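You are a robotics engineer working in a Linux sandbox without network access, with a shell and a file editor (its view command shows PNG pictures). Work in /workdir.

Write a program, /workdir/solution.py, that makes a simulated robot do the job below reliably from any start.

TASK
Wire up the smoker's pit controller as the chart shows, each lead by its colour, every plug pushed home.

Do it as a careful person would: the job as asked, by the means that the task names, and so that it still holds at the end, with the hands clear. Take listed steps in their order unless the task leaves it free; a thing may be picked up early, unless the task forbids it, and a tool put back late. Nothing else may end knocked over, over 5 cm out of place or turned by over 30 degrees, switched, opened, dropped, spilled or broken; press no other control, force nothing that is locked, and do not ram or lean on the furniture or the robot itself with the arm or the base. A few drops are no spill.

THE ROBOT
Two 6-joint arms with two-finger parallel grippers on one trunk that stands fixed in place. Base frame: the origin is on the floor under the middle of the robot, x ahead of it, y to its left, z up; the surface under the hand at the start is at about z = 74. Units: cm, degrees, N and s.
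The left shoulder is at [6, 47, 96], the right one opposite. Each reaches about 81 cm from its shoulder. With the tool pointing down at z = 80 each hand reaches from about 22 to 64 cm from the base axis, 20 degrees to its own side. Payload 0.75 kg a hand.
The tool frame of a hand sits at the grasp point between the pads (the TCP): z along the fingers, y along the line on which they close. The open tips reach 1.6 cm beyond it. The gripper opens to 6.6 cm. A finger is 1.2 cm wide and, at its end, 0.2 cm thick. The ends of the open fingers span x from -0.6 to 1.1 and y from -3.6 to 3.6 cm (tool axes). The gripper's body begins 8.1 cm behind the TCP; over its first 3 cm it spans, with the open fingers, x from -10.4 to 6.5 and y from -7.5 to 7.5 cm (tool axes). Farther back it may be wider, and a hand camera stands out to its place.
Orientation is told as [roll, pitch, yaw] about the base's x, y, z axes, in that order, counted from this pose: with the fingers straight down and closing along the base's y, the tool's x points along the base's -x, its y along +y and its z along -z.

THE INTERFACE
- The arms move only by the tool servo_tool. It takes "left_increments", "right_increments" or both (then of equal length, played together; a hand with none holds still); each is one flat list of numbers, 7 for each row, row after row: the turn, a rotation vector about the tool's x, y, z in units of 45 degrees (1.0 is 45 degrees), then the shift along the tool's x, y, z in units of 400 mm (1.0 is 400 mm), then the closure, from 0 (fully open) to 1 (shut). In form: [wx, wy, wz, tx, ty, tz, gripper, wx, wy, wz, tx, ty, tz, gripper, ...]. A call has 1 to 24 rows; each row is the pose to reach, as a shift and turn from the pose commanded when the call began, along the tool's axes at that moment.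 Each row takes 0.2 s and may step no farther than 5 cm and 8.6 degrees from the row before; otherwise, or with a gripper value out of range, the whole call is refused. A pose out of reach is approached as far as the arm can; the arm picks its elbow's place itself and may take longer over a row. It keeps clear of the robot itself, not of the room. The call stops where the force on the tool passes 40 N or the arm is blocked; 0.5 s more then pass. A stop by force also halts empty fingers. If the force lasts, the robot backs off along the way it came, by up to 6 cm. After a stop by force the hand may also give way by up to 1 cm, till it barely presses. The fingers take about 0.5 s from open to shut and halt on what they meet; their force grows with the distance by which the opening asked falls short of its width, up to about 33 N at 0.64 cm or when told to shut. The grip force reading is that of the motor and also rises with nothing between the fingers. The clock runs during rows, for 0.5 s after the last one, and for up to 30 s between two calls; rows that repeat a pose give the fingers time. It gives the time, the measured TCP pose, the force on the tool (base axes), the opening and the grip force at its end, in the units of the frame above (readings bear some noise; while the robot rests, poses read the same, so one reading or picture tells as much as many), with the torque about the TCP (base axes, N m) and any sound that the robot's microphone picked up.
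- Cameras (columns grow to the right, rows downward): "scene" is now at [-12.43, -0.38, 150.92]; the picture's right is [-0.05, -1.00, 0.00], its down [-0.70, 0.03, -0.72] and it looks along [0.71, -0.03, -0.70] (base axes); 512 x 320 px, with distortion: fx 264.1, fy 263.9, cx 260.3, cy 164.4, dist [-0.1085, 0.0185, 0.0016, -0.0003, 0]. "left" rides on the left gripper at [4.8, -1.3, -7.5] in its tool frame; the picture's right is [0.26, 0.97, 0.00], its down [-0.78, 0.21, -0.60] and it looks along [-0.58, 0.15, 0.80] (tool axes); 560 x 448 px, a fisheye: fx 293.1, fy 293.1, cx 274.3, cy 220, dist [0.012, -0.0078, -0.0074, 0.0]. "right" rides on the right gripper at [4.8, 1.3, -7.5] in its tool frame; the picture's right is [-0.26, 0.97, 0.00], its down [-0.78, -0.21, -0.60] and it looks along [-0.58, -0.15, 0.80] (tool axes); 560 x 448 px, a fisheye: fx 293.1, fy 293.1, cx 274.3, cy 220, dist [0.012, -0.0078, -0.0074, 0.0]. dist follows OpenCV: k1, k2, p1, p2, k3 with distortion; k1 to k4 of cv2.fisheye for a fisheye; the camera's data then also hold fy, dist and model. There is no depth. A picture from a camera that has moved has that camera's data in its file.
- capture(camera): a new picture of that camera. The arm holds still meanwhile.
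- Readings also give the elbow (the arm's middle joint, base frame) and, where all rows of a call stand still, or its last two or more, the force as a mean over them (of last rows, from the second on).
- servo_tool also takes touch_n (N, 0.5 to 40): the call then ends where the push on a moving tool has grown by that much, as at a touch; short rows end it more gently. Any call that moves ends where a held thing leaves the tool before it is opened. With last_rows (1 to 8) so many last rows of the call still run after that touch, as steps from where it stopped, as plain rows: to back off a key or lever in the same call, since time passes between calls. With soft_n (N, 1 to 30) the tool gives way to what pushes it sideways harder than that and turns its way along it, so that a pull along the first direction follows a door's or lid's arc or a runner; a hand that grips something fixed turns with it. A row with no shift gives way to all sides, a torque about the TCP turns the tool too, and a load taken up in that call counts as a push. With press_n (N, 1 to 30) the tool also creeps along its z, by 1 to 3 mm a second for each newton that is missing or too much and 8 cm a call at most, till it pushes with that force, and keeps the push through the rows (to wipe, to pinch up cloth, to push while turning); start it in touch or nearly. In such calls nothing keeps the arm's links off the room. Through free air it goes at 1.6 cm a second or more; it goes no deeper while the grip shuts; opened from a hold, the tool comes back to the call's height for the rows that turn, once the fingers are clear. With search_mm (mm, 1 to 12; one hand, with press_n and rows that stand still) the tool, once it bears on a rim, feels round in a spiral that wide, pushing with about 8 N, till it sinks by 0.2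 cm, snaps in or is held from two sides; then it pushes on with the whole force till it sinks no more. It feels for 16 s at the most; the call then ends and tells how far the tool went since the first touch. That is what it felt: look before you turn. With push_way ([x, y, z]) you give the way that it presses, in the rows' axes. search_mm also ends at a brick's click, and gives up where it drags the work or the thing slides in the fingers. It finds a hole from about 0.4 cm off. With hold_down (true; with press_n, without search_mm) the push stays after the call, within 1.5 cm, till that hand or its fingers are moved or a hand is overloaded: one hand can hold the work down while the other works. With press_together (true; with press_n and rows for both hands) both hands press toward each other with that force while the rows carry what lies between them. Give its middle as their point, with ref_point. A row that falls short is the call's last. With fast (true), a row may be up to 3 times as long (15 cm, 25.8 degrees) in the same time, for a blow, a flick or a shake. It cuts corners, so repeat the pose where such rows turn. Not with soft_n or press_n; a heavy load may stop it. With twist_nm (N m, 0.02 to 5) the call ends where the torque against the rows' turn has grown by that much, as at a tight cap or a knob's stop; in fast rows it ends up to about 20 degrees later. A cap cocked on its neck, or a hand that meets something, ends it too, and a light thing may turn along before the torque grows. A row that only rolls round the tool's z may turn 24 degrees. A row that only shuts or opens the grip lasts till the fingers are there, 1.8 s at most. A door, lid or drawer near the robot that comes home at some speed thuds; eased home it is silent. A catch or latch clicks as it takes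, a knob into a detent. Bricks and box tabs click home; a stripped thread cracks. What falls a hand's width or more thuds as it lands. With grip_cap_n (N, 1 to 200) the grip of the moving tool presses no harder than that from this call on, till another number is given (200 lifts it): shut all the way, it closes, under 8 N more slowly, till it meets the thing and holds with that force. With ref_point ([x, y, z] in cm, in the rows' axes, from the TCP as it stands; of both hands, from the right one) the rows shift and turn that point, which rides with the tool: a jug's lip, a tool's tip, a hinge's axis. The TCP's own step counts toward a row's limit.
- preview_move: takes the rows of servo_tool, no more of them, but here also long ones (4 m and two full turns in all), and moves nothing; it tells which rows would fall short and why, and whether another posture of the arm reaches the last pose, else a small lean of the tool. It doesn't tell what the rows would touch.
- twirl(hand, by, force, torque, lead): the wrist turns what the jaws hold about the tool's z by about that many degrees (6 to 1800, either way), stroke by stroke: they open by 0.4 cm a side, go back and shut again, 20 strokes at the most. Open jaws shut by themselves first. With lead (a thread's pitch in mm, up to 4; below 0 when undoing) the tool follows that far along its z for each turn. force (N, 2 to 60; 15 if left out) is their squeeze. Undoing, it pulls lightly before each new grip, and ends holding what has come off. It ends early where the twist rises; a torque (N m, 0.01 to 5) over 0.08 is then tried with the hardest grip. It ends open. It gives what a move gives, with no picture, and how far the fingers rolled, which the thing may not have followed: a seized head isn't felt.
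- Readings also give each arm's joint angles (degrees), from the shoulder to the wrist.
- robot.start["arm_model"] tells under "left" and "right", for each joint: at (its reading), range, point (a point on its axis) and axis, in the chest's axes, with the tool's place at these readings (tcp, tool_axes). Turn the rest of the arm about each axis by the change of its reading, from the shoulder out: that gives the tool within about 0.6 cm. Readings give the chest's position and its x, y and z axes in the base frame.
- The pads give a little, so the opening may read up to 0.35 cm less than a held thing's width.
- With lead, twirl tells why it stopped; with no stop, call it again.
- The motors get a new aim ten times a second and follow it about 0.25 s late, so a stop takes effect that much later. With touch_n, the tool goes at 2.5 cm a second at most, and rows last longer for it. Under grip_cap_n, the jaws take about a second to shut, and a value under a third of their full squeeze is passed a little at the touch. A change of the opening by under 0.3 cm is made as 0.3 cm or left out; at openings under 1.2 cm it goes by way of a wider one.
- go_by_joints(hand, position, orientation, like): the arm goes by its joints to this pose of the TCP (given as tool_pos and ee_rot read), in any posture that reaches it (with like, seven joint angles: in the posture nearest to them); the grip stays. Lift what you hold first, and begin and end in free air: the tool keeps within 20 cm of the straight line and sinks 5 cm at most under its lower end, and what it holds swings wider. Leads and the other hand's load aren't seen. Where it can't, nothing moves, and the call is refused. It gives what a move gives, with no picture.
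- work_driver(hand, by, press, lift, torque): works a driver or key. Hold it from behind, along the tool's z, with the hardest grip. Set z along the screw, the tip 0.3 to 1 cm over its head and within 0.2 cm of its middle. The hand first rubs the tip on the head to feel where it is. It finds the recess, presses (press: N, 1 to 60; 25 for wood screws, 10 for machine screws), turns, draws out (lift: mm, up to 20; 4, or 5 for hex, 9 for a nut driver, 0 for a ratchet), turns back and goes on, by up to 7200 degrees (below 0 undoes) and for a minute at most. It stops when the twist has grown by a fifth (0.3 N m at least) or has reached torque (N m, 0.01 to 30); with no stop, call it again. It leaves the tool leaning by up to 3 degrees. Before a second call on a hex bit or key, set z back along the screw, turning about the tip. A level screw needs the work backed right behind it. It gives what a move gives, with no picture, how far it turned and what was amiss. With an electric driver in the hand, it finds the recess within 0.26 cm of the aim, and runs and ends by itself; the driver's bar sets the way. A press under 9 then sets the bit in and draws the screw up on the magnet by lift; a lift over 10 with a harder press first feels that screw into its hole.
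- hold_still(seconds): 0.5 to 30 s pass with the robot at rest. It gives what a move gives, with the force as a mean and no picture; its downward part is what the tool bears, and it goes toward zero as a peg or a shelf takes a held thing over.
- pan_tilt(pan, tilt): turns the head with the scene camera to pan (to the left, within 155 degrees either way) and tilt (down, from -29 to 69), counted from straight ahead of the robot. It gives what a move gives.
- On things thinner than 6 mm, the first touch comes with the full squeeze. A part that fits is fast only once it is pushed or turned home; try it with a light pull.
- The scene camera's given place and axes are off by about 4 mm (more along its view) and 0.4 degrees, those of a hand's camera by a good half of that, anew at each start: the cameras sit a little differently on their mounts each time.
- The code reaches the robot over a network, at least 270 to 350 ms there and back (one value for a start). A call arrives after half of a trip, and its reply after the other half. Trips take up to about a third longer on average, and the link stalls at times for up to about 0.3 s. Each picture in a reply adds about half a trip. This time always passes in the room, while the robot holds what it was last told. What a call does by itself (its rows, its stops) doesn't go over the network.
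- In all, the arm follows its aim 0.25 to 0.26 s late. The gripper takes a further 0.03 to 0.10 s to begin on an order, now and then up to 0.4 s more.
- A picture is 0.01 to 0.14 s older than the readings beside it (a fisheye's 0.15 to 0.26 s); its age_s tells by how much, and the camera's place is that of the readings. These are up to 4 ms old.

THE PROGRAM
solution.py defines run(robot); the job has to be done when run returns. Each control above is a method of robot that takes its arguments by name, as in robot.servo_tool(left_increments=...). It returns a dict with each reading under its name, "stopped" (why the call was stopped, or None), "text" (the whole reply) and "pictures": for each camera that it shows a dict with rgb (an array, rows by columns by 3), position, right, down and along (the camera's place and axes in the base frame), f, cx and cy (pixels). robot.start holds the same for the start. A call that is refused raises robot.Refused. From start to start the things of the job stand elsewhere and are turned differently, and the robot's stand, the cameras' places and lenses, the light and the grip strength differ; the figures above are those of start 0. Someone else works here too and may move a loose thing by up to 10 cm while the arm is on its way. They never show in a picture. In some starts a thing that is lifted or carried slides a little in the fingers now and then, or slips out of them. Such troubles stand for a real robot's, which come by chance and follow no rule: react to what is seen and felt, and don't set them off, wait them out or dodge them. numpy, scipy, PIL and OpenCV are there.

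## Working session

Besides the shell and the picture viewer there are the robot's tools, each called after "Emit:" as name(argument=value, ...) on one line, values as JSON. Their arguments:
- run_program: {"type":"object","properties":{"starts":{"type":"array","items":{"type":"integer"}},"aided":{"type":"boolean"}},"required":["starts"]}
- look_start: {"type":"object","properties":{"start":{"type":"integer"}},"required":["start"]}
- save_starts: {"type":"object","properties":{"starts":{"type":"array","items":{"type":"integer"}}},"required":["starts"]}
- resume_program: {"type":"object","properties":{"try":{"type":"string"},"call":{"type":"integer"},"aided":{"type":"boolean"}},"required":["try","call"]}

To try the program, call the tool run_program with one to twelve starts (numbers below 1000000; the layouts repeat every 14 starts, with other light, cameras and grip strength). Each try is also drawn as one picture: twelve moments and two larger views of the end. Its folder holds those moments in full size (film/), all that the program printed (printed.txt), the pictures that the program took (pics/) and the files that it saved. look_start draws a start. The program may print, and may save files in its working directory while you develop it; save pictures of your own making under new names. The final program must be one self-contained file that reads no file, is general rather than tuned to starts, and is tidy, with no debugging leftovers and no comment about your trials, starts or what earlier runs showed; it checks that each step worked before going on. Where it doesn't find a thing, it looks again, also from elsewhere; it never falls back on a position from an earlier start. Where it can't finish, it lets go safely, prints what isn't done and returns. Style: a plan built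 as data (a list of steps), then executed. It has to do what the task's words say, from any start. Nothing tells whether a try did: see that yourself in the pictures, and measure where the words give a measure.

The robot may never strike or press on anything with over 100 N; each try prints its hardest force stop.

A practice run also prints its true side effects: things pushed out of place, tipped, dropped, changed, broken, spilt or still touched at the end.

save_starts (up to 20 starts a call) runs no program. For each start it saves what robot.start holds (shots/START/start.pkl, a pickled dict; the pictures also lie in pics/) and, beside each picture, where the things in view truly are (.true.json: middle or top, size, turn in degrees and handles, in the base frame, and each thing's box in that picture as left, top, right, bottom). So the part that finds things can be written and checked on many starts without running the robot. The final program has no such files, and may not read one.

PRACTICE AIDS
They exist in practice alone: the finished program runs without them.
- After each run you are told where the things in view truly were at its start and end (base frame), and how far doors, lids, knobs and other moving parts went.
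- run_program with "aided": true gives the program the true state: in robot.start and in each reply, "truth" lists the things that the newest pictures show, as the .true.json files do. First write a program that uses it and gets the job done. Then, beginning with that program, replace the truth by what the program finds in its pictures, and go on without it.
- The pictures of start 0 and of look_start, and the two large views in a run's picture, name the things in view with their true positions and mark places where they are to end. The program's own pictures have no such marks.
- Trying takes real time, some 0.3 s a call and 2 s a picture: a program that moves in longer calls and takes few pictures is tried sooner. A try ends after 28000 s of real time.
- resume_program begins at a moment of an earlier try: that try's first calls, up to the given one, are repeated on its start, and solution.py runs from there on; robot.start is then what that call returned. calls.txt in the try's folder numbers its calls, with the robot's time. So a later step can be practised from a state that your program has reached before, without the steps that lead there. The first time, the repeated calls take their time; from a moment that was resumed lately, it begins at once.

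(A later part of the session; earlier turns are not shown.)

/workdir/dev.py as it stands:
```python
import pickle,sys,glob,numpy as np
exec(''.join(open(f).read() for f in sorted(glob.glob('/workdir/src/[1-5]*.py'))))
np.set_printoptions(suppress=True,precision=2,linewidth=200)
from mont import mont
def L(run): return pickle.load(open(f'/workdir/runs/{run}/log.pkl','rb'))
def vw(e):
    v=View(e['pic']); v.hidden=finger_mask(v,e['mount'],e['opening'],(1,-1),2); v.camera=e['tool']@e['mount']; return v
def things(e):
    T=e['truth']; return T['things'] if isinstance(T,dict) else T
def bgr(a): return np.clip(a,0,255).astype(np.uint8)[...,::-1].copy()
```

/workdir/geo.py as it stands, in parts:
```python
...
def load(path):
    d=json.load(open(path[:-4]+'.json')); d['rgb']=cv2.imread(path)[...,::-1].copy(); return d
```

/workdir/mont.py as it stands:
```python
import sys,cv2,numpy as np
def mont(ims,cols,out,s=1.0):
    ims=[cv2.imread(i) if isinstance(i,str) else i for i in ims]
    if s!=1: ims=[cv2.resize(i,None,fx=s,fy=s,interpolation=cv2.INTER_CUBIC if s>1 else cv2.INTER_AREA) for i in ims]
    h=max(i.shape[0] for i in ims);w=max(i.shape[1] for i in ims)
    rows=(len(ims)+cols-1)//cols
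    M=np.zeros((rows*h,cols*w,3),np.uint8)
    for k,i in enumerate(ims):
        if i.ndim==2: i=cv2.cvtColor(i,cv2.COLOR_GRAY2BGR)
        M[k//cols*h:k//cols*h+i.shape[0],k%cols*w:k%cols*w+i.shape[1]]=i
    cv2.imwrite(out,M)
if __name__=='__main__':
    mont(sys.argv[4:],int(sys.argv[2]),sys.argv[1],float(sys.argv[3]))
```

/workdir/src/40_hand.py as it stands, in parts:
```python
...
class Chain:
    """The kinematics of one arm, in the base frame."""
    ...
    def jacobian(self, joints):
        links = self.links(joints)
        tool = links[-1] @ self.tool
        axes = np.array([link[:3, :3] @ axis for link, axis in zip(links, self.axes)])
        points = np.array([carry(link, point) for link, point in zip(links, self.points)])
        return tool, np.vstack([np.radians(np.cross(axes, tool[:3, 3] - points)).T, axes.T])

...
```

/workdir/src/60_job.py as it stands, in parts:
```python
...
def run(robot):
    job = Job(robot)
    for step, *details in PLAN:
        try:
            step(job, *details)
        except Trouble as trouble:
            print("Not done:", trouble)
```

View /workdir/runs/011_start2/film.png

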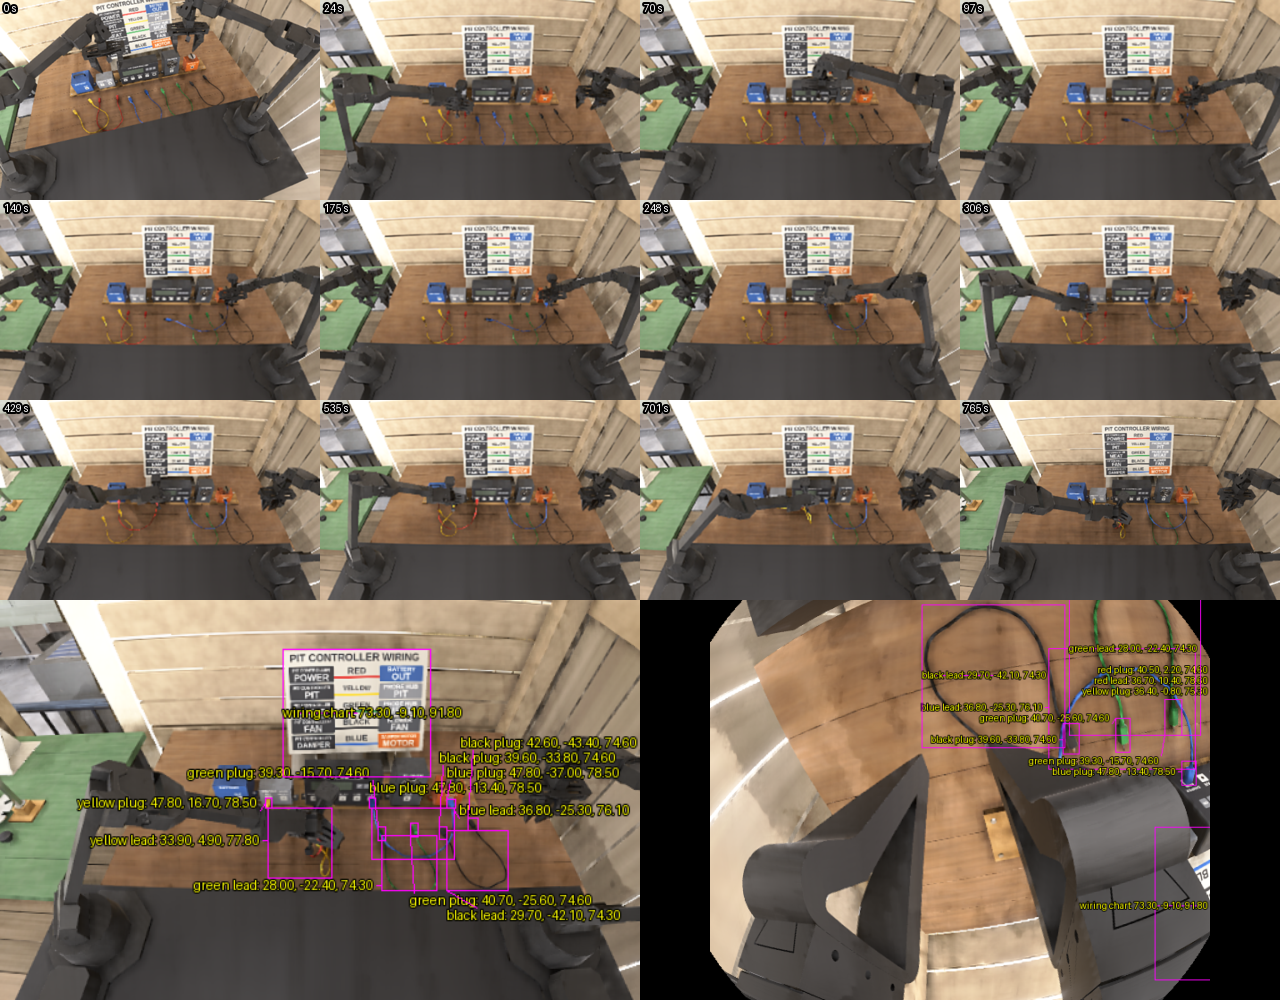

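```bash
cd /workdir && ls -la --time-style=full-iso runs/011_start2 runs/011_start7 | cut -c30-; nproc; grep -v "look \(left\|right\)\|step err\|  fit \|-> held_pose\|-> survey" runs/011_start2/dbg.txt | cut -c1-170 | sed -n '84,$p'
```

```text
 4096 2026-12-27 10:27:00.253263969 +0000 .
 4096 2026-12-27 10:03:07.929328293 +0000 ..
17080 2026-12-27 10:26:31.581265256 +0000 calls.pkl
 9130 1970-01-01 00:00:00.000000000 +0000 calls.txt
47142 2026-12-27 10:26:31.589265256 +0000 dbg.txt
 4096 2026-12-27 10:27:00.201263971 +0000 film
30718 1970-01-01 00:00:00.000000000 +0000 film.png
80593 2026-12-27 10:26:31.573265257 +0000 log.pkl
 4096 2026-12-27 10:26:30.205070771 +0000 pics
 2311 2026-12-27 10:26:31.593265256 +0000 printed.txt
08679 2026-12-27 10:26:31.589265256 +0000 sends.pkl
58602 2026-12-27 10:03:07.935950320 +0000 solution.py



 4096 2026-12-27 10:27:14.217263342 +0000 .
 4096 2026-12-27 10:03:07.929328293 +0000 ..
55735 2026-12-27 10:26:43.989334797 +0000 calls.pkl
 9527 1970-01-01 00:00:00.000000000 +0000 calls.txt
47181 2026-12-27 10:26:43.996378282 +0000 dbg.txt
 4096 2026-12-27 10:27:14.153263345 +0000 film
01519 1970-01-01 00:00:00.000000000 +0000 film.png
32162 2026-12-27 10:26:43.977264700 +0000 log.pkl
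12288 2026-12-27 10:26:41.907666989 +0000 pics
 2774 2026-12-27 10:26:43.997264699 +0000 printed.txt
11007 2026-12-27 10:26:43.996378282 +0000 sends.pkl
58602 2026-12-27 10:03:06.480442425 +0000 solution.py
2
     #148 bear [-30.    -8.73   2.75] -> [-26.8 -10.    1.8] tip [ 1.21 -0.02 -0.02] 
   #149 ['heard: snap']
     #149 bear [-34.    -8.73   2.75] -> [-25.9  -1.9   2.4] tip [ 1.35 -0.04 -0.06] snap
     #150 bear [0. 0. 2.] -> [-9.9 -4.3 11.7] tip [ 1.36 -0.09 -0.04] 
     #151 bear [0. 0. 2.] -> [0.2 2.5 0.3] tip [ 1.33 -0.08 -0.04] 
   -> push_home True cpu 0.0
#153 t=286 is_home(right, blue, controller DAMPER)
   -> is_home True cpu 0.2
#154 t=286 plug_in(red, battery OUT)
#154 t=286 locate(red, battery OUT, [])
#154 t=286 survey(20)
#157 t=294 survey(7)
   -> locate [-7.5  25.05 -3.85] [0. 0. 0.] cpu 0.8
#159 t=298 hover(left, red, [-7.5  25.05 -3.85] [0. 0. 0.], [-0.49  0.    1.33] [180.  30. 180.])
   -> hover [-7.07 25.26 -3.85] [ 0.   0.  -4.2] cpu 0.3
#161 t=303 pick(left, red, [-7.07 25.26 -3.85] [ 0.   0.  -4.2], [-0.49  0.    1.33] [180.  30. 180.])
     opening 1.2 joints [ 45.89  31.36 116.67 -68.17  20.83 102.2 ]
   -> pick [0.32 0.   1.49] [180.  -30.1 180. ] cpu 0.3
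#170 t=320 insert(left, red, battery OUT, [0.32 0.   1.49] [180.  -30.1 180. ], 0)
     opening 1.2 joints [ 38.7   22.11 121.24 -58.29  21.04  89.29]
     opening 1.2 joints [ 38.06  23.99 119.27 -59.45  21.53  90.06]
#181 t=336 push_home(left, red, [0.36 0.05 1.37] [ 179.4  -30.5 -178.6], [-7.3   4.78  3.4 ])
     #182 bear [-13.3    4.78   3.4 ] -> [-10.5   2.8   2.4] tip [ 0.28  0.   -0.17] 
     #183 bear [-19.3    4.78   3.4 ] -> [-9.3  1.5 -1.5] tip [ 0.38 -0.01 -0.14] 
     #184 bear [-24.3    4.78   3.4 ] -> [-18.2   3.9   0.3] tip [ 0.55  0.   -0.16] 
     #185 bear [-29.3    4.78   3.4 ] -> [-15.2  -2.   -5.1] tip [ 0.86 -0.01 -0.14] 
   #186 ['heard: snap']
     #186 bear [-33.3    4.78   3.4 ] -> [-27.9   4.8   0.8] tip [ 1.12 -0.02 -0.16] snap
     #187 bear [0. 0. 2.] -> [-14.5   3.2  16.7] tip [ 1.13 -0.05 -0.26] 
     #188 bear [0. 0. 2.] -> [ 4.1 -5.  -2.8] tip [ 1.08 -0.04 -0.21] 
     #189 bear [0. 0. 2.] -> [-2.2  2.2  3.2] tip [ 1.09 -0.07 -0.23] 
   -> push_home True cpu 0.1
#191 t=356 is_home(left, red, battery OUT)
   -> is_home True cpu 0.2
#192 t=356 plug_in(red, controller POWER)
#192 t=356 locate(red, controller POWER, [])
#192 t=356 survey(7)
   -> locate [-8.1  14.99 -3.85] [0. 0. 0.] cpu 0.3
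#194 t=361 hover(left, red, [-8.1  14.99 -3.85] [0. 0. 0.], [-0.49  0.    1.33] [180.  30. 180.])
   -> hover [-8.03 14.95 -3.85] [ 0.   0.  -1.7] cpu 0.3
#196 t=366 pick(left, red, [-8.03 14.95 -3.85] [ 0.   0.  -1.7], [-0.49  0.    1.33] [180.  30. 180.])
     opening 1.18 joints [ 56.71  40.15  97.4  -49.71  32.92  92.3 ]
   -> pick [0.31 0.   1.35] [180.  -30.2 180. ] cpu 0.3
#205 t=382 insert(left, red, controller POWER, [0.31 0.   1.35] [180.  -30.2 180. ], 0)
     opening 1.18 joints [ 58.22  45.68  74.97 -36.46  47.63  79.14]
     opening 1.18 joints [ 57.63  47.46  72.9  -36.44  48.11  78.96]
#216 t=399 push_home(left, red, [0.19 0.03 1.53] [ 179.9  -30.8 -178.7], [-8.12 11.62  2.12])
     #217 bear [-14.12  11.62   2.12] -> [-12.    6.    0.6] tip [ 0.16 -0.38 -0.08] 
     #218 bear [-20.12  11.62   2.12] -> [-13.8   6.7  -1.9] tip [ 0.16 -0.55 -0.01] 
     #219 bear [0. 0. 2.] -> [-4.   4.6  3.6] tip [ 0.13 -0.48 -0.71] 
     #220 bear [0. 0. 2.] -> [-5.3  8.6  3.3] tip [ 0.06 -0.16 -0.97] 
     #221 bear [0. 0. 2.] -> [ 0.2 -2.6  3. ] tip [ 0.13  0.22 -1.33] 
   -> push_home False cpu 0.0
     opening 1.18 joints [ 58.54  47.68  75.33 -37.38  47.88  81.27]
     opening 1.18 joints [ 57.43  46.82  72.98 -35.19  47.78  78.2 ]
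#232 t=426 push_home(left, red, [0.25 0.02 1.45] [-179.2  -29.8 -179.6], [-8.82 13.05  2.5 ])
     #233 bear [-14.82  13.05   2.5 ] -> [-10.2   3.4   2.6] tip [ 0.06 -0.17  0.16] 
     #234 bear [-20.82  13.05   2.5 ] -> [-21.2  15.   -2.2] tip [ 0.08 -0.27  0.26] 
     #235 bear [0. 0. 2.] -> [ 1.8 -4.   3.3] tip [-0.05  0.58 -1.28] 
   -> push_home False cpu 0.0
     opening 1.18 joints [ 58.04  47.61  75.42 -35.65  46.53  79.19]
     opening 1.18 joints [ 57.1   47.01  73.49 -34.74  47.19  78.14]
#246 t=448 push_home(left, red, [0.26 0.01 1.42] [-179.   -29.1 -179.2], [-9.47 12.38  3.  ])
     #247 bear [-15.47  12.38   3.  ] -> [-6.6  1.6  2.8] tip [ 0.3  -0.06 -0.19] 
     #248 bear [-21.48  12.38   3.  ] -> [-18.6  12.7  -4.8] tip [ 0.41 -0.08 -0.16] 
     #249 bear [-26.48  12.38   3.  ] -> [-31.   19.4   8.9] tip [ 0.59 -0.08 -0.19] 
   #250 ['heard: snap']
     #250 bear [-31.48  12.38   3.  ] -> [-20.3   1.5  -3.1] tip [ 0.94 -0.03 -0.15] snap
     #251 bear [0. 0. 2.] -> [-6.   2.7 10.1] tip [ 0.94 -0.05 -0.16] 
     #252 bear [0. 0. 2.] -> [-0.5  0.1  1.3] tip [ 0.92 -0.05 -0.14] 
   -> push_home True cpu 0.0
#254 t=464 is_home(left, red, controller POWER)
   -> is_home True cpu 0.2
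#255 t=464 plug_in(yellow, hub PIT)
#255 t=464 locate(yellow, hub PIT, [])
#255 t=464 survey(36)
#257 t=469 survey(20)
   -> locate [-11.7   38.89  -3.85] [ 0.  0. 36.] cpu 0.7
#259 t=473 hover(left, yellow, [-11.7   38.89  -3.85] [ 0.  0. 36.], [-0.49  0.    1.33] [180.  30. 180.])
   -> hover [-11.29  39.21  -3.85] [ 0.   0.  32.5] cpu 0.2
#261 t=479 pick(left, yellow, [-11.29  39.21  -3.85] [ 0.   0.  32.5], [-0.49  0.    1.33] [180.  30. 180.])
   #269 ['stopped in row 1 (left hand): the force on the tool passed its limit at 40 N (the readings are from after the stop); the commanded pose is now the measured one'
     opening 1.98 joints [ 39.72  24.75 132.6  -69.51  30.47 133.2 ]
   !! pick: the fingers do not hold the yellow plug
#269 t=492 recover(left, yellow, None)
#271 t=497 locate(yellow, hub PIT, [])
#271 t=497 survey(20)
   -> locate [-11.7   38.99  -3.85] [ 0.  0. 36.] cpu 0.4
#273 t=501 hover(left, yellow, [-11.7   38.99  -3.85] [ 0.  0. 36.], [-0.49  0.    1.33] [180.  30. 180.])
   -> hover [-11.18  39.3   -3.85] [ 0.   0.  31.6] cpu 0.3
#275 t=507 pick(left, yellow, [-11.18  39.3   -3.85] [ 0.   0.  31.6], [-0.49  0.    1.33] [180.  30. 180.])
   #283 ['stopped in row 1 (left hand): the force on the tool passed its limit at 40 N (the readings are from after the stop); the commanded pose is now the measured one'
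     opening 1.18 joints [ 39.32  24.56 132.99 -70.32  30.01 133.05]
   -> pick [0.4  0.   1.54] [180.  -30.2 180. ] cpu 0.3
#284 t=523 insert(left, yellow, hub PIT, [0.4  0.   1.54] [180.  -30.2 180. ], 0)
     opening 1.18 joints [ 49.4   29.62 107.78 -50.75  30.24  88.82]
     opening 1.18 joints [ 47.62  30.94 105.32 -46.69  30.77  84.31]
#295 t=540 push_home(left, yellow, [0.48 0.02 1.31] [ 179.6  -29.6 -178.7], [-7.53  7.35  3.28])
     #296 bear [-13.53   7.35   3.28] -> [-12.    6.6   2.1] tip [ 0.21  0.03 -0.13] 
     #297 bear [-19.52   7.35   3.28] -> [-14.3   3.4   0.2] tip [ 0.23  0.01 -0.14] 
     #298 bear [-24.52   7.35   3.28] -> [-17.2   5.3  -1.7] tip [ 0.48 -0.05 -0.14] 
     #299 bear [-29.52   7.35   3.28] -> [-17.   -0.1   1.6] tip [ 0.87 -0.07 -0.15] 
     #300 bear [-33.52   7.35   3.28] -> [-22.1  -0.4  -6.4] tip [ 1.09 -0.05 -0.11] 
   #301 ['heard: snap']
     #301 bear [-37.52   7.35   3.28] -> [-32.1   7.8   3.4] tip [ 1.55 -0.04 -0.05] snap
     #302 bear [0. 0. 2.] -> [-12.2   3.1  16.1] tip [ 1.54 -0.06 -0.07] 
     #303 bear [0. 0. 2.] -> [ 6.9 -6.7 -2.9] tip [ 1.49 -0.1  -0.05] 
     #304 bear [0. 0. 2.] -> [ 4.1 -4.1 -0.8] tip [ 1.49 -0.1  -0.05] 
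   -> push_home True cpu 0.1
#306 t=562 is_home(left, yellow, hub PIT)
   -> is_home True cpu 0.2
#307 t=562 plug_in(yellow, controller PIT)
#307 t=562 locate(yellow, controller PIT, [])
#307 t=562 survey(20)
   -> locate [-6.6  29.69 -3.85] [ 0.  0. 36.] cpu 0.4
#309 t=566 hover(left, yellow, [-6.6  29.69 -3.85] [ 0.  0. 36.], [-0.62  0.    1.32] [180.  34. 180.])
   -> hover [-6.31 30.17 -3.85] [ 0.   0.  45.6] cpu 0.3
#311 t=572 pick(left, yellow, [-6.31 30.17 -3.85] [ 0.   0.  45.6], [-0.62  0.    1.32] [180.  34. 180.])
     opening 1.18 joints [ 46.95  38.45 103.15 -46.37  51.45 127.21]
   -> pick [0.25 0.   1.41] [180.  -34.1 180. ] cpu 0.3
#318 t=585 insert(left, yellow, controller PIT, [0.25 0.   1.41] [180.  -34.1 180. ], 0)
     opening 1.18 joints [ 62.3   51.65  64.69 -40.21  52.79  82.64]
     opening 1.18 joints [ 61.39  54.33  60.7  -38.79  54.12  80.81]
#329 t=604 push_home(left, yellow, [0.32 0.04 1.37] [ 179.4  -34.3 -179.1], [-9.75 15.73  2.65])
     #330 bear [-15.75  15.73   2.65] -> [-15.3  14.4   1.2] tip [ 0.27  0.04 -0.09] 
     #331 bear [-21.75  15.73   2.65] -> [-13.8   5.1   1.4] tip [ 0.33  0.02 -0.12] 
     #332 bear [-26.75  15.73   2.65] -> [-12.9   2.6  -5.4] tip [ 0.81 -0.01 -0.05] 
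     #333 bear [-31.75  15.73   2.65] -> [-23.7   9.5   1.3] tip [ 1.2  -0.02 -0.05] 
     #334 bear [-35.75  15.73   2.65] -> [-28.4   9.4  -0.8] tip [ 1.32 -0.02 -0.07] 
   #335 ['stopped in row 4 (left hand): the force on the tool passed its limit at 40 N (the readings are from after the stop); the commanded pose is now the measured one'
     #335 bear [-39.75  15.73   2.65] -> [ 1.4 -1.8  3.1] tip [ 1.33 -0.07 -0.08] 
   -> push_home False cpu 0.1
     opening 1.18 joints [ 61.81  53.16  64.01 -40.42  53.2   83.05]
     opening 1.18 joints [ 61.77  53.7   60.54 -38.55  54.81  81.33]
#346 t=632 push_home(left, yellow, [0.38 0.01 1.41] [ 178.7  -34.9 -177.2], [-10.5   17.5    2.73])
     #347 bear [-16.5   17.5    2.73] -> [-10.5  14.7  -7.7] tip [ 0.25 -0.37 -0.01] 
   #348 ['stopped in row 4 (left hand): the force on the tool passed its limit at 40 N (the readings are from after the stop); the commanded pose is now the measured one'
     #348 bear [-22.5   17.5    2.73] -> [0.  0.2 1.1] tip [ 0.26 -0.38 -0.04] 
   -> push_home False cpu 0.0
     opening 1.2 joints [ 62.28  53.44  63.61 -40.91  53.75  84.73]
     opening 1.2 joints [ 61.72  53.54  61.61 -39.56  53.43  81.9 ]
#359 t=653 push_home(left, yellow, [0.33 0.05 1.5 ] [-179.6  -35.1  179.7], [-7.83 13.05  2.55])
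     #360 bear [-13.82  13.05   2.55] -> [-6.7 -0.2  3.3] tip [ 0.44 -0.04 -0.15] 
     #361 bear [-19.82  13.05   2.55] -> [-9.8  2.3 -5.5] tip [ 0.7  -0.05 -0.06] 
     #362 bear [-24.82  13.05   2.55] -> [-17.9  10.4   1. ] tip [ 1.03 -0.04 -0.08] 
     #363 bear [-29.82  13.05   2.55] -> [-28.   13.9  -0.5] tip [ 1.13  0.   -0.09] 
   #364 ['stopped in row 4 (left hand): the force on the tool passed its limit at 40 N (the readings are from after the stop); the commanded pose is now the measured one'
     #364 bear [-33.83  13.05   2.55] -> [ 0.7 -2.1  1.6] tip [ 1.23 -0.07 -0.1 ] 
   -> push_home False cpu 0.0
     opening 1.18 joints [ 62.27  52.52  65.44 -41.18  51.66  83.46]
     opening 1.18 joints [ 61.82  52.86  62.36 -40.07  53.69  82.96]
#375 t=680 push_home(left, yellow, [0.36 0.04 1.46] [ 179.   -35.  -177.7], [-7.62 12.85  2.98])
     #376 bear [-13.62  12.85   2.98] -> [-8.6  8.3 -2.6] tip [ 0.35 -0.17 -0.03] 
     #377 bear [-19.62  12.85   2.98] -> [-7.6  0.2 -0.1] tip [ 0.67 -0.15 -0.08] 
     #378 bear [-24.62  12.85   2.98] -> [-18.2  11.3  -3.8] tip [ 0.97 -0.11 -0.06] 
   #379 ['stopped in row 4 (left hand): the force on the tool passed its limit at 40 N (the readings are from after the stop); the commanded pose is now the measured one'
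     #379 bear [-29.62  12.85   2.98] -> [ 1.  -2.7  1.5] tip [ 0.99 -0.12 -0.08] 
   -> push_home False cpu 0.0
     opening 1.18 joints [ 62.3   53.13  63.84 -40.54  53.92  84.55]
     opening 1.18 joints [ 62.17  54.12  60.33 -40.48  54.73  83.41]
#390 t=704 push_home(left, yellow, [0.3  0.07 1.6 ] [ 179.2  -36.2 -178.3], [-8.93 15.35  2.52])
     #391 bear [-14.93  15.35   2.52] -> [-14.5  17.1   3.3] tip [ 0.52  0.02 -0.07] 
     #392 bear [-20.93  15.35   2.52] -> [-20.5  15.4   0.4] tip [ 0.53  0.04 -0.08] 
     #393 bear [-25.93  15.35   2.52] -> [-11.2  -4.5   0.3] tip [ 0.84  0.06 -0.12] 
     #394 bear [-30.93  15.35   2.52] -> [-27.4  18.2  -7.5] tip [ 1.14  0.05 -0.04] 
   #395 ['stopped in row 4 (left hand): the force on the tool passed its limit at 40 N (the readings are from after the stop); the commanded pose is now the measured one'
     #395 bear [-34.92  15.35   2.52] -> [ 5.  -8.3  2.6] tip [ 1.24 -0.03 -0.13] 
     #396 bear [0. 0. 2.] -> [  6.8 -12.4  -2.1] tip [ 1.25 -0.04 -0.13] 
     #397 bear [0. 0. 2.] -> [-1.4  5.5 -2.1] tip [ 1.24 -0.05 -0.12] 
     #398 bear [0. 0. 2.] -> [-16.8  26.8   6.7] tip [ 1.25 -0.05 -0.15] 
   -> push_home False cpu 0.1
   !! insert: the yellow plug does not go into controller PIT
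#399 t=722 recover(left, yellow, [0.25 0.   1.41] [180.  -34.1 180. ])
#399 t=722 lay_down(left, [0.25 0.   1.41] [180.  -34.1 180. ], [-12.     4.34  -3.85] [0. 0. 0.])
   #400 ['heard: pop']
#404 t=736 locate(yellow, controller PIT, [])
#404 t=736 survey(20)
   -> locate [-12.45   3.93  -3.85] [ 0.  0. 36.] cpu 0.5
#406 t=740 hover(right, yellow, [-12.45   3.93  -3.85] [ 0.  0. 36.], [-0.62  0.    1.32] [180.  34. 180.])
   -> hover [-12.62   4.87  -3.85] [  0.    0.  -33.4] cpu 0.4
#410 t=750 hover(left, yellow, [-12.62   4.87  -3.85] [  0.    0.  -33.4], [-0.62  0.    1.32] [180.  34. 180.])
   -> hover [-12.5    3.74  -3.85] [ 0.   0.  24.2] cpu 0.5
#414 t=763 hover(right, yellow, [-12.5    3.74  -3.85] [ 0.   0.  24.2], [-0.62  0.    1.32] [180.  34. 180.])
END t=763 calls=414 cpu=25
```

```bash
cd /workdir && ls runs/011_start2/pics | grep png | tr '\n' ' ' | cut -c1-1500; python3 mont.py v/m.png 4 0.75 runs/011_start2/pics/{156,193,256,258,283,305,308,310,317,321,337,403}_left.png 2>&1 | tail -1
```

```text
000_left.png 000_right.png 000_scene.png 005_scene.png 007_left.png 010_left.png 012_left.png 015_left.png 017_left.png 020_left.png 022_left.png 026_right.png 029_right.png 031_right.png 034_right.png 036_right.png 039_right.png 041_right.png 044_right.png 046_right.png 049_right.png 059_right.png 062_right.png 084_right.png 087_right.png 107_right.png 109_right.png 129_right.png 133_left.png 138_right.png 140_right.png 148_right.png 151_right.png 164_right.png 166_right.png 185_right.png 189_left.png 191_left.png 193_left.png 195_left.png 205_left.png 208_left.png 227_left.png 229_left.png 232_left.png 234_left.png 244_left.png 246_left.png 261_left.png 263_left.png 276_left.png 278_left.png 295_left.png 297_left.png 299_left.png 302_left.png 304_left.png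 314_left.png 317_left.png 319_left.png 328_left.png 330_left.png 350_left.png 353_left.png 355_left.png 357_left.png 364_left.png 366_left.png 382_left.png 384_left.png 396_left.png 398_left.png 413_left.png 415_left.png 428_left.png 430_left.png 455_left.png 459_right.png 463_left.png 
```

```bash
cd /workdir && cat > pv.py <<'E'
"""pv.py RUN cols scale n1 n2 ... | a-b : montage of logged looks (turned upright) -> v/m.png"""
from dev import *
l=L(sys.argv[1]);ims=[]
for a in sys.argv[4:]:
    if '-' in a: lo,hi=map(int,a.split('-'));es=[e for e in l if lo<=e['n']<=hi]
    else: es=[min(l,key=lambda e:abs(e['n']-int(a)))]
    for e in es:
        im=bgr(e['pic']['rgb'])[::-1,::-1].copy()
        cv2.putText(im,str(e['n']),(5,25),0,.9,(255,0,255),2);ims.append(im[int(__import__('os').environ.get('TOP',0)):])
mont(ims,int(sys.argv[2]),'v/m.png',float(sys.argv[3]))
E
TOP=120 python3 pv.py 011_start2 3 0.85 157 194 259 261 307 309 311 321 338 406 410 414; tail -30 runs/011_start2/calls.txt | cut -c1-150 | tail -5
```

```text
410 750.8 s capture
411 756.5 s servo_tool
412 761.7 s servo_tool
413 763.3 s servo_tool
414 763.7 s capture
```

View /workdir/v/m.png

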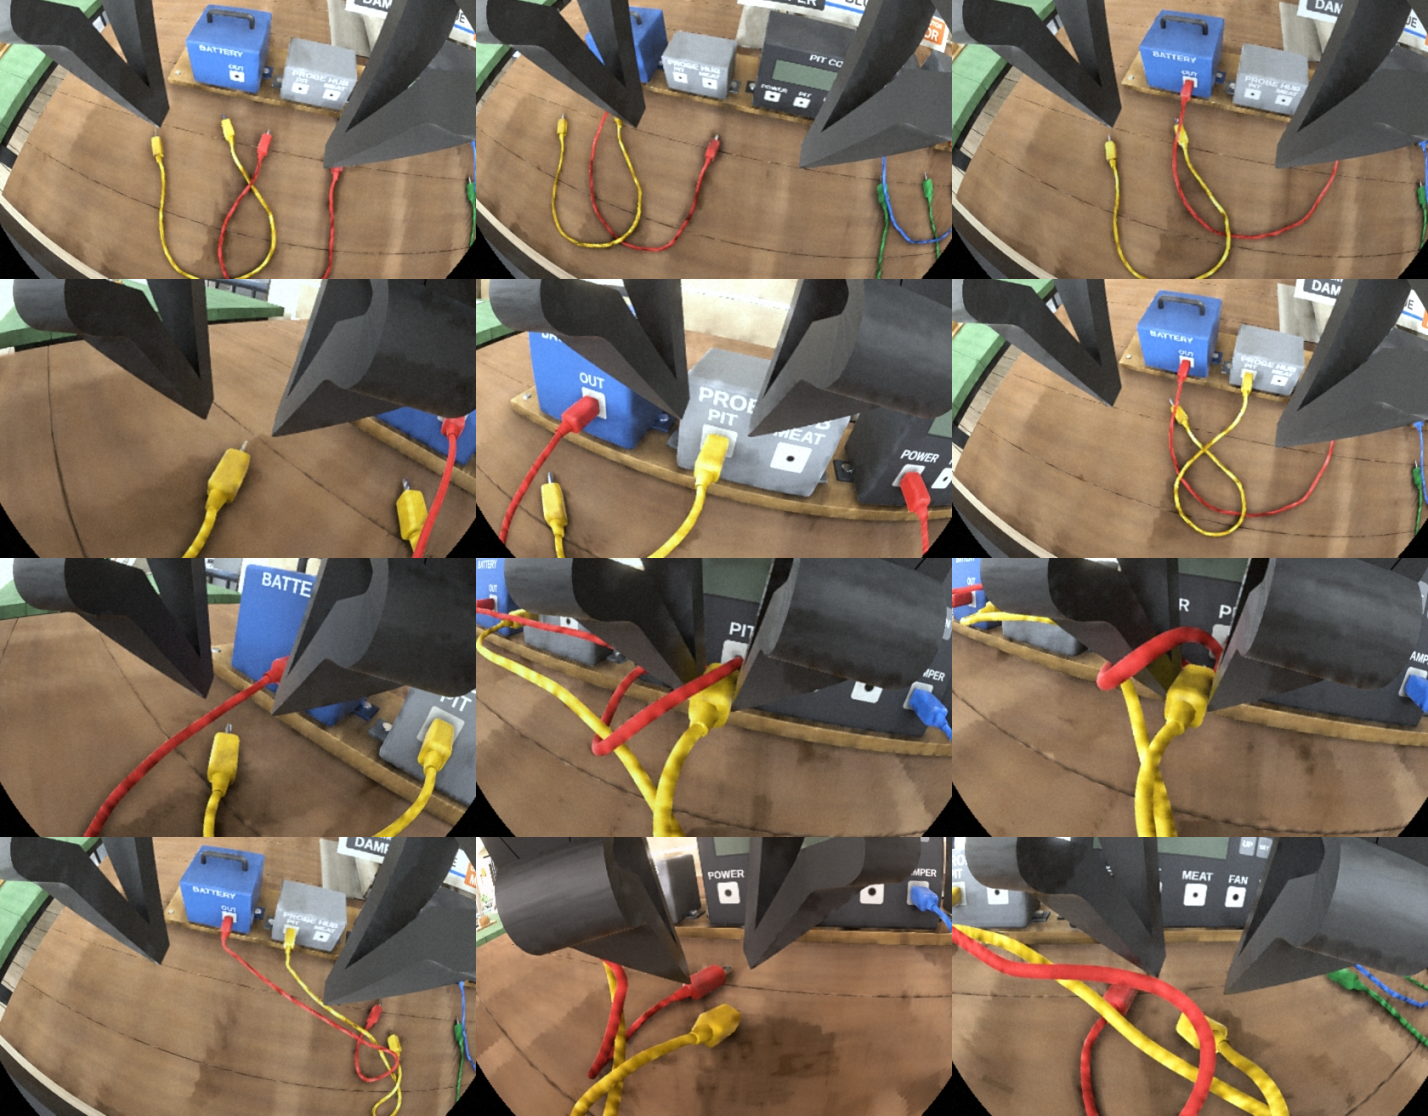

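```bash
cd /workdir && grep -v "look \(left\|right\)\|step err\|  fit \|-> held_pose\|survey\|bear\|-> hover\| pick(\|-> pick\|push_home(" runs/011_start7/dbg.txt | cut -c1-150 | sed -n '5,$p' | awk '{print substr($0,1,125)}' | head -150
```

```text
#33 t=67 locate(blue, damper MOTOR, [])
   -> locate [-12.9   -5.32  -3.85] [0. 0. 0.] cpu 0.8
#39 t=86 hover(right, blue, [-12.9   -5.32  -3.85] [0. 0. 0.], [-0.36  0.    1.34] [180.  26. 180.])
     opening 1.5 joints [ 57.58  46.09  82.69 -34.55  40.83  75.36]
#48 t=104 insert(right, blue, damper MOTOR, [0.26 0.   1.28] [180.  -26.1 180. ], 0)
     opening 1.5 joints [ 24.52  23.79 116.37 -32.63  18.23  50.88]
     opening 1.5 joints [ 24.15  25.25 114.77 -39.97  17.84  55.6 ]
   #65 ['heard: snap']
   -> push_home True cpu 0.1
#70 t=144 is_home(right, blue, damper MOTOR)
   -> is_home True cpu 0.2
#71 t=144 plug_in(blue, controller DAMPER)
#71 t=144 locate(blue, controller DAMPER, [])
   -> locate [-13.5    4.62  -3.85] [ 0.  0. 60.] cpu 0.4
#74 t=153 hover(right, blue, [-13.5    4.62  -3.85] [ 0.  0. 60.], [-0.49  0.    1.33] [180.  30. 180.])
     opening 1.5 joints [55.89 51.1  73.3   2.   25.9  -7.24]
#84 t=177 insert(right, blue, controller DAMPER, [0.24 0.   1.42] [180.  -29.9 180. ], 0)
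     opening 1.5 joints [ 50.78  43.1   79.43 -35.59  42.47  71.87]
     opening 1.5 joints [ 49.54  44.96  76.83 -35.16  42.79  69.73]
   #98 ['stopped in row 5 (right hand): the force on the tool passed its limit at 40 N (the readings are from after the stop)
   -> push_home False cpu 0.0
     opening 1.48 joints [ 50.9   44.77  80.15 -37.    42.29  72.99]
     opening 1.48 joints [ 50.91  44.63  78.25 -39.73  43.09  74.31]
   #115 ['stopped in row 4 (right hand): the force on the tool passed its limit at 40 N (the readings are from after the stop
   -> push_home False cpu 0.1
     opening 1.48 joints [ 51.62  43.53  80.97 -40.67  41.07  75.24]
     opening 1.48 joints [ 51.16  44.17  79.49 -42.31  41.82  76.98]
   #133 ['stopped in row 5 (right hand): the force on the tool passed its limit at 40 N (the readings are from after the stop
   -> push_home False cpu 0.0
     opening 1.48 joints [ 51.99  44.83  81.64 -44.1   41.99  79.86]
     opening 1.48 joints [ 51.59  44.75  78.64 -43.82  42.89  79.05]
   #150 ['stopped in row 5 (right hand): the force on the tool passed its limit at 40 N (the readings are from after the stop
   -> push_home False cpu 0.0
     opening 1.48 joints [ 52.1   44.78  81.41 -44.04  42.53  80.09]
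     opening 1.48 joints [ 51.55  44.55  79.44 -44.85  42.38  79.67]
   #169 ['heard: snap']
   -> push_home False cpu 0.1
   #172 ['heard: pop']
   !! insert: the blue plug does not go into controller DAMPER
#172 t=334 recover(right, blue, [0.24 0.   1.42] [180.  -29.9 180. ])
#172 t=334 lay_down(right, [0.24 0.   1.42] [180.  -29.9 180. ], [-12.    -8.48  -3.85] [0. 0. 0.])
#177 t=346 locate(blue, controller DAMPER, [])
   -> locate [-12.15  -7.79  -3.85] [  0.   0. -12.] cpu 0.8
#183 t=364 hover(right, blue, [-12.15  -7.79  -3.85] [  0.   0. -12.], [-0.49  0.    1.33] [180.  30. 180.])
     opening 1.92 joints [ 57.92  47.43  81.28 -40.32  49.33  96.32]
   !! pick: the fingers do not hold the blue plug
#190 t=379 recover(right, blue, None)
#192 t=384 locate(blue, controller DAMPER, [])
   -> locate [-12.    -7.87  -3.85] [  0.   0. -12.] cpu 0.3
#194 t=387 hover(right, blue, [-12.    -7.87  -3.85] [  0.   0. -12.], [-0.49  0.    1.33] [180.  30. 180.])
     opening 1.91 joints [ 57.86  47.3   81.61 -40.1   49.1   95.17]
   !! pick: the fingers do not hold the blue plug
#204 t=407 recover(right, blue, None)
#206 t=412 locate(blue, controller DAMPER, [])
   -> locate [-12.    -7.94  -3.85] [  0.   0. -12.] cpu 0.4
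#208 t=415 hover(right, blue, [-12.    -7.94  -3.85] [  0.   0. -12.], [-0.49  0.    1.33] [180.  30. 180.])
   !! pick: the blue plug is not where it was
#212 t=424 recover(right, blue, None)
#214 t=429 locate(blue, controller DAMPER, [])
   -> locate [-12.    -7.98  -3.85] [  0.   0. -12.] cpu 0.3
#216 t=432 hover(right, blue, [-12.    -7.98  -3.85] [  0.   0. -12.], [-0.49  0.    1.33] [180.  30. 180.])
   !! pick: the blue plug is not where it was
#220 t=441 recover(right, blue, None)
#222 t=446 locate(blue, controller DAMPER, [])
   -> locate [-12.15  -7.85  -3.85] [  0.   0. -12.] cpu 0.3
#224 t=449 hover(right, blue, [-12.15  -7.85  -3.85] [  0.   0. -12.], [-0.49  0.    1.33] [180.  30. 180.])
   !! pick: the blue plug is not where it was
#228 t=457 recover(right, blue, None)
#230 t=462 locate(blue, controller DAMPER, [])
   -> locate [-12.    -7.9   -3.85] [  0.   0. -12.] cpu 0.2
#232 t=466 hover(right, blue, [-12.    -7.9   -3.85] [  0.   0. -12.], [-0.49  0.    1.33] [180.  30. 180.])
     opening 1.92 joints [ 58.04  47.36  81.03 -39.7   49.75  96.11]
   !! pick: the fingers do not hold the blue plug
#241 t=484 recover(right, blue, None)
#243 t=488 locate(blue, controller DAMPER, [])
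   -> locate [-12.15  -7.63  -3.85] [  0.   0. -12.] cpu 0.3
#245 t=492 hover(right, blue, [-12.15  -7.63  -3.85] [  0.   0. -12.], [-0.49  0.    1.33] [180.  30. 180.])
   !! pick: the blue plug is not where it was
#249 t=500 recover(right, blue, None)
#251 t=506 locate(blue, controller DAMPER, [])
   -> locate [-12.    -7.72  -3.85] [  0.   0. -12.] cpu 0.4
#253 t=509 hover(right, blue, [-12.    -7.72  -3.85] [  0.   0. -12.], [-0.49  0.    1.33] [180.  30. 180.])
     opening 1.91 joints [ 58.13  47.39  81.38 -39.82  49.29  95.93]
   !! pick: the fingers do not hold the blue plug
#263 t=529 recover(right, blue, None)
#265 t=533 locate(blue, controller DAMPER, [])
   -> locate [-12.15  -7.7   -3.85] [  0.   0. -12.] cpu 0.3
#267 t=537 hover(right, blue, [-12.15  -7.7   -3.85] [  0.   0. -12.], [-0.49  0.    1.33] [180.  30. 180.])
   !! pick: the blue plug is not where it was
#271 t=545 recover(right, blue, None)
   !! plug_in: the blue lead could not be plugged into controller DAMPER
#273 t=550 plug_in(red, battery OUT)
#273 t=550 locate(red, battery OUT, [])
   -> locate [-15.6   10.1   -3.85] [ 0.  0. 12.] cpu 0.4
#276 t=559 hover(left, red, [-15.6   10.1   -3.85] [ 0.  0. 12.], [-0.49  0.    1.33] [180.  30. 180.])
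     opening 1.18 joints [ 61.67  41.6   93.88 -45.63  43.63 110.55]
#287 t=581 insert(left, red, battery OUT, [0.37 0.   1.44] [180.  -30.2 180. ], 0)
     opening 1.18 joints [ 28.34  23.87 119.26 -57.99  14.34  83.54]
     opening 1.18 joints [ 27.75  24.91 116.51 -55.73  16.16  80.18]
   #303 ['heard: snap']
   -> push_home True cpu 0.1
#307 t=617 is_home(left, red, battery OUT)
   -> is_home True cpu 0.2
#308 t=617 plug_in(red, controller POWER)
#308 t=617 locate(red, controller POWER, [])
   -> locate [-19.5   -7.09  -3.85] [  0.   0. -96.] cpu 0.4
#311 t=627 hover(left, red, [-19.5   -7.09  -3.85] [  0.   0. -96.], [-0.49  0.    1.33] [180.  30. 180.])
     opening 1.2 joints [ 58.26  51.99  71.1   27.81  32.44 -51.51]
#324 t=657 insert(left, red, controller POWER, [0.66 0.   1.6 ] [180.  -30.5 180. ], 0)
     opening 1.2 joints [ 51.18  43.21  79.44 -38.4   40.55  78.89]
     opening 1.2 joints [ 50.47  44.95  76.61 -37.14  41.26  76.53]
   #340 ['heard: snap']
   -> push_home True cpu 0.1
#345 t=696 is_home(left, red, controller POWER)
   -> is_home True cpu 0.2
#346 t=696 plug_in(yellow, hub PIT)
#346 t=696 locate(yellow, hub PIT, [])
   -> locate [-9.75 42.72 -3.85] [ 0.  0. 24.] cpu 0.3
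#348 t=701 hover(left, yellow, [-9.75 42.72 -3.85] [ 0.  0. 24.], [-0.49  0.    1.33] [180.  30. 180.])
     opening 1.2 joints [  15.64   24.37  133.97 -110.44   14.93  140.57]
#359 t=724 insert(left, yellow, hub PIT, [0.34 0.   1.44] [180.  -30.2 180. ], 0)
     opening 1.2 joints [ 40.07  28.92 108.42 -51.05  24.92  84.68]
     opening 1.2 joints [ 38.89  31.22 105.11 -46.93  24.65  79.93]
   #375 ['heard: snap']
   -> push_home True cpu 0.1
#380 t=762 is_home(left, yellow, hub PIT)
   -> is_home True cpu 0.2
#381 t=762 plug_in(yellow, controller PIT)
#381 t=762 locate(yellow, controller PIT, [])
   -> locate [-7.05 32.81 -3.85] [ 0.  0. 36.] cpu 0.4
#383 t=766 hover(left, yellow, [-7.05 32.81 -3.85] [ 0.  0. 36.], [-0.49  0.    1.33] [180.  30. 180.])
     opening 1.2 joints [ 33.34  33.13 112.82 -56.79  34.28 119.28]
#391 t=785 insert(left, yellow, controller PIT, [0.33 0.   1.41] [180.  -30.2 180. ], 0)
     opening 1.2 joints [ 54.76  49.11  67.95 -35.69  47.37  77.4 ]
     opening 1.2 joints [ 53.67  50.75  66.46 -34.57  46.46  75.17]
   #406 ['heard: snap']
   -> push_home True cpu 0.0
#410 t=820 is_home(left, yellow, controller PIT)
   -> is_home True cpu 0.2
#411 t=820 plug_in(green, hub MEAT)
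#411 t=820 locate(green, hub MEAT, [])
   -> locate [-16.8  -24.04  -3.85] [  0.   0. -36.] cpu 0.3
   -> free_spot [-14.   -11.5   -3.85] [  0.   0. -30.] cpu 0.7
#414 t=828 hover(right, green, [-16.8  -24.04  -3.85] [  0.   0. -36.], [-0.36  0.    1.34] [180.  26. 180.])
     opening 1.27 joints [ 49.81  30.22 116.24 -45.25  38.42 114.44]
#424 t=855 lay_down(right, [0.28 0.   1.36] [180.  -26.1 180. ], [-14.   -11.5   -3.85] [  0.   0. -30.])
   #426 ['heard: thud']
#429 t=868 hover(left, green, [-14.   -11.5   -3.85] [  0.   0. -30.], [-0.87  0.    1.26] [180.  42. 180.])
   -> free_spot [-18.5    0.5   -3.85] [ 0.  0. 30.] cpu 0.5
#433 t=880 hover(right, green, [-15.05  -9.06  -3.85] [ 0.   0.  39.1], [-0.36  0.    1.34] [180.  26. 180.])
```

```bash
cd /workdir && cat > an6.py <<'E'
from dev import *
def table(run,name):
    s=int(run.split('start')[1])%14
    st=pickle.load(open(f'shots/{s}/start.pkl','rb'));ch=Chain(st,name)
    C={c[0]:c for c in pickle.load(open(f'runs/{run}/calls.pkl','rb'))}
    R=[]
    for n,nm,q0,c0,c1,q1,f0,f1 in pickle.load(open(f'runs/{run}/sends.pkl','rb')):
        if nm!=name: continue
        o=C[n][3];_,J=ch.jacobian(q1)
        tau=-(np.degrees(J[:3]).T/100@np.array(o[name+'_force'])+J[3:].T@np.array(o[name+'_torque']))
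        R.append(dict(n=n,dc=c1-c0,dq=q1-q0,tau=tau,q=q1,stop=o['stopped'],rows=len(C[n][2][name+'_increments'])//7,F=f1))
    for a,b in zip(R,R[1:]): b['dtau']=b['tau']-a['tau'];b['pstop']=a['stop']
    return R[1:]
if __name__=='__main__':
    R=sum((table(r,n) for r in('011_start2','011_start7') for n in('left','right')),[])
    S=[r for r in R if not r['stop'] and not r['pstop'] and np.abs(r['dq']).max()<3]
    X=np.array([r['dc']-r['dq'] for r in S]);Y=np.array([r['dtau'] for r in S])
    for j in range(6):
        k=X[:,j]@Y[:,j]/(X[:,j]@X[:,j]);print(j,'K',k.round(2),'res',np.std(Y[:,j]-k*X[:,j]).round(3),'sd',np.std(Y[:,j]).round(2),'inv',(Y[:,j]@Y[:,j]/(X[:,j]@Y[:,j])).round(2),np.linalg.lstsq(X,Y[:,j],rcond=None)[0])
    for r in table('011_start2','right'):
        if 123<=r['n']<=133 or 50<=r['n']<=65: print(r['n'],'dc',r['dc'][:5],'dq',r['dq'][:5],'tau',r['tau'][:5])
E
python3 an6.py
```

```text
0 K 2.48 res 0.893 sd 1.44 inv 3.99 [ 2.7   0.3  -0.64  0.06 -0.68 -0.17]
1 K 2.77 res 1.661 sd 2.85 inv 4.19 [-0.37  2.14  2.6   0.56  0.53  0.01]
2 K 5.43 res 2.07 sd 3.21 inv 9.3 [-0.24 -0.24  4.72  0.84  2.55 -0.37]
3 K 0.67 res 0.424 sd 0.57 inv 1.49 [0.26 0.02 0.38 0.58 0.07 0.36]
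4 K 1.93 res 1.32 sd 1.55 inv 7.14 [-0.5  -0.77  2.11  0.33  1.85 -0.09]
5 K 0.06 res 0.079 sd 0.08 inv 0.58 [-0.04 -0.01 -0.03  0.06 -0.01  0.11]
50 dc [-0.2   1.01 -1.27  0.41  0.07] dq [-0.12  1.13 -1.43 -0.04  0.1 ] tau [-0.15 -0.79 -3.99 -0.19 -1.7 ]
51 dc [-0.27  0.35 -0.72  0.6   0.37] dq [-0.18  0.29 -0.5   0.25  0.18] tau [ 0.25 -0.58 -3.98 -0.06 -1.77]
52 dc [-0.22  0.42 -0.89  0.63  0.44] dq [-0.11  0.42 -0.9   0.36  0.45] tau [-0.26 -0.66 -4.12 -0.21 -1.79]
53 dc [-0.25  0.36 -0.66  0.54  0.28] dq [-0.46  0.24 -0.58  1.53  0.21] tau [-0.38 -0.69 -3.92 -0.15 -1.7 ]
54 dc [ 0.4   0.42 -0.64 -1.01  0.31] dq [ 0.31  0.51 -0.53 -1.62  0.04] tau [ 0.5  -0.4  -3.61 -0.17 -1.65]
55 dc [-0.61  0.21 -0.68  1.31  0.51] dq [-0.41  0.15 -0.76  1.85  0.92] tau [ 0.29 -1.34 -4.97 -0.04 -2.19]
56 dc [-0.01  0.36 -0.48 -0.8  -0.6 ] dq [-0.15  0.71 -0.58 -0.11  0.05] tau [-0.1  -0.78 -4.41 -0.13 -2.31]
57 dc [-0.13 -0.63 -0.3  -0.12 -0.32] dq [ 0.13  0.07 -0.05 -0.94 -0.08] tau [-0.56 -3.1  -5.21 -0.46 -2.32]
58 dc [-0.15 -0.04 -0.52 -0.18 -0.7 ] dq [-0.08  0.13 -0.12 -0.41 -0.7 ] tau [-0.68 -4.47 -7.63 -0.46 -3.23]
59 dc [-0.3   0.31 -0.46 -0.21 -0.63] dq [-0.19  0.05 -0.12  1.05  0.02] tau [ -1.43  -3.79 -10.56  -0.63  -4.89]
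60 dc [-0.21 -0.48 -0.35 -0.16 -0.41] dq [-0.02  0.02 -0.06 -0.05 -0.05] tau [ -2.11  -6.06 -13.69  -0.87  -5.92]
61 dc [-0.13  0.42 -0.15 -0.08 -0.24] dq [-0.    0.07 -0.1  -0.05  0.04] tau [ -2.8   -4.18 -12.79  -0.99  -6.  ]
62 dc [-0.01 -1.05 -0.51 -0.12 -0.57] dq [-0.    0.   -0.06 -0.17 -0.24] tau [ -2.16  -7.3  -14.95  -0.91  -6.75]
63 dc [0.72 3.62 1.82 0.67 1.98] dq [-0.04  0.23 -0.43 -1.11 -0.26] tau [ 0.58  5.54 -0.28  0.04 -1.09]
64 dc [-0.17 -2.28  0.12 -0.05  0.44] dq [-0.16  0.03 -0.23  1.27  0.42] tau [-0.58 -0.4  -1.62 -0.09 -0.52]
65 dc [0.16 0.77 0.3  0.13 0.31] dq [ 0.08 -0.03  0.06 -0.46 -0.06] tau [-0.76  2.42  1.92  0.01  0.61]
124 dc [-0.7   0.7  -1.46  2.08  0.5 ] dq [-0.63  0.56 -1.5   2.51  0.49] tau [ 0.62 -0.79 -4.18 -0.55 -2.01]
125 dc [-0.45  0.52 -0.72 -0.03  0.13] dq [-0.34  0.56 -0.9  -0.13  0.47] tau [ 0.82 -0.88 -4.03 -0.63 -1.92]
126 dc [-0.39  0.24 -0.4   0.41 -0.68] dq [-0.65  0.12 -0.3   0.82 -0.85] tau [ 0.4   0.28 -2.39 -0.23 -1.65]
127 dc [-0.01  0.41 -0.68 -0.34  1.15] dq [-0.03  0.52 -0.71 -0.55  0.95] tau [ 1.02  0.16 -3.23 -0.44 -1.9 ]
128 dc [-0.23  0.14 -0.46  0.94 -0.59] dq [-0.19  0.18 -0.61  1.26  0.05] tau [ 0.84 -0.6  -3.97 -0.37 -2.38]
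129 dc [-0.25  0.25 -0.35 -0.54 -0.1 ] dq [-0.12  0.25 -0.43 -0.12 -0.12] tau [ 1.01 -0.83 -4.86 -0.54 -2.49]
130 dc [-0.36  0.21 -0.42  0.3   0.54] dq [ 0.02  0.08 -0.06 -0.04  0.04] tau [-0.94 -0.15 -4.27 -0.83 -2.  ]
131 dc [-0.15 -0.31 -0.05 -0.11  0.  ] dq [ 0.03  0.07 -0.2   0.18  0.29] tau [-1.83  0.08 -2.32 -0.81 -1.14]
132 dc [-0.43 -0.98 -0.54 -0.64 -0.55] dq [-0.03  0.02 -0.06  0.25 -0.04] tau [-2.52 -3.7  -7.45 -1.8  -2.83]
133 dc [0.87 2.22 0.97 1.18 0.88] dq [-0.11  0.82 -0.06 -0.56  0.11] tau [ 0.01  1.8   0.75  0.13 -0.17]
```

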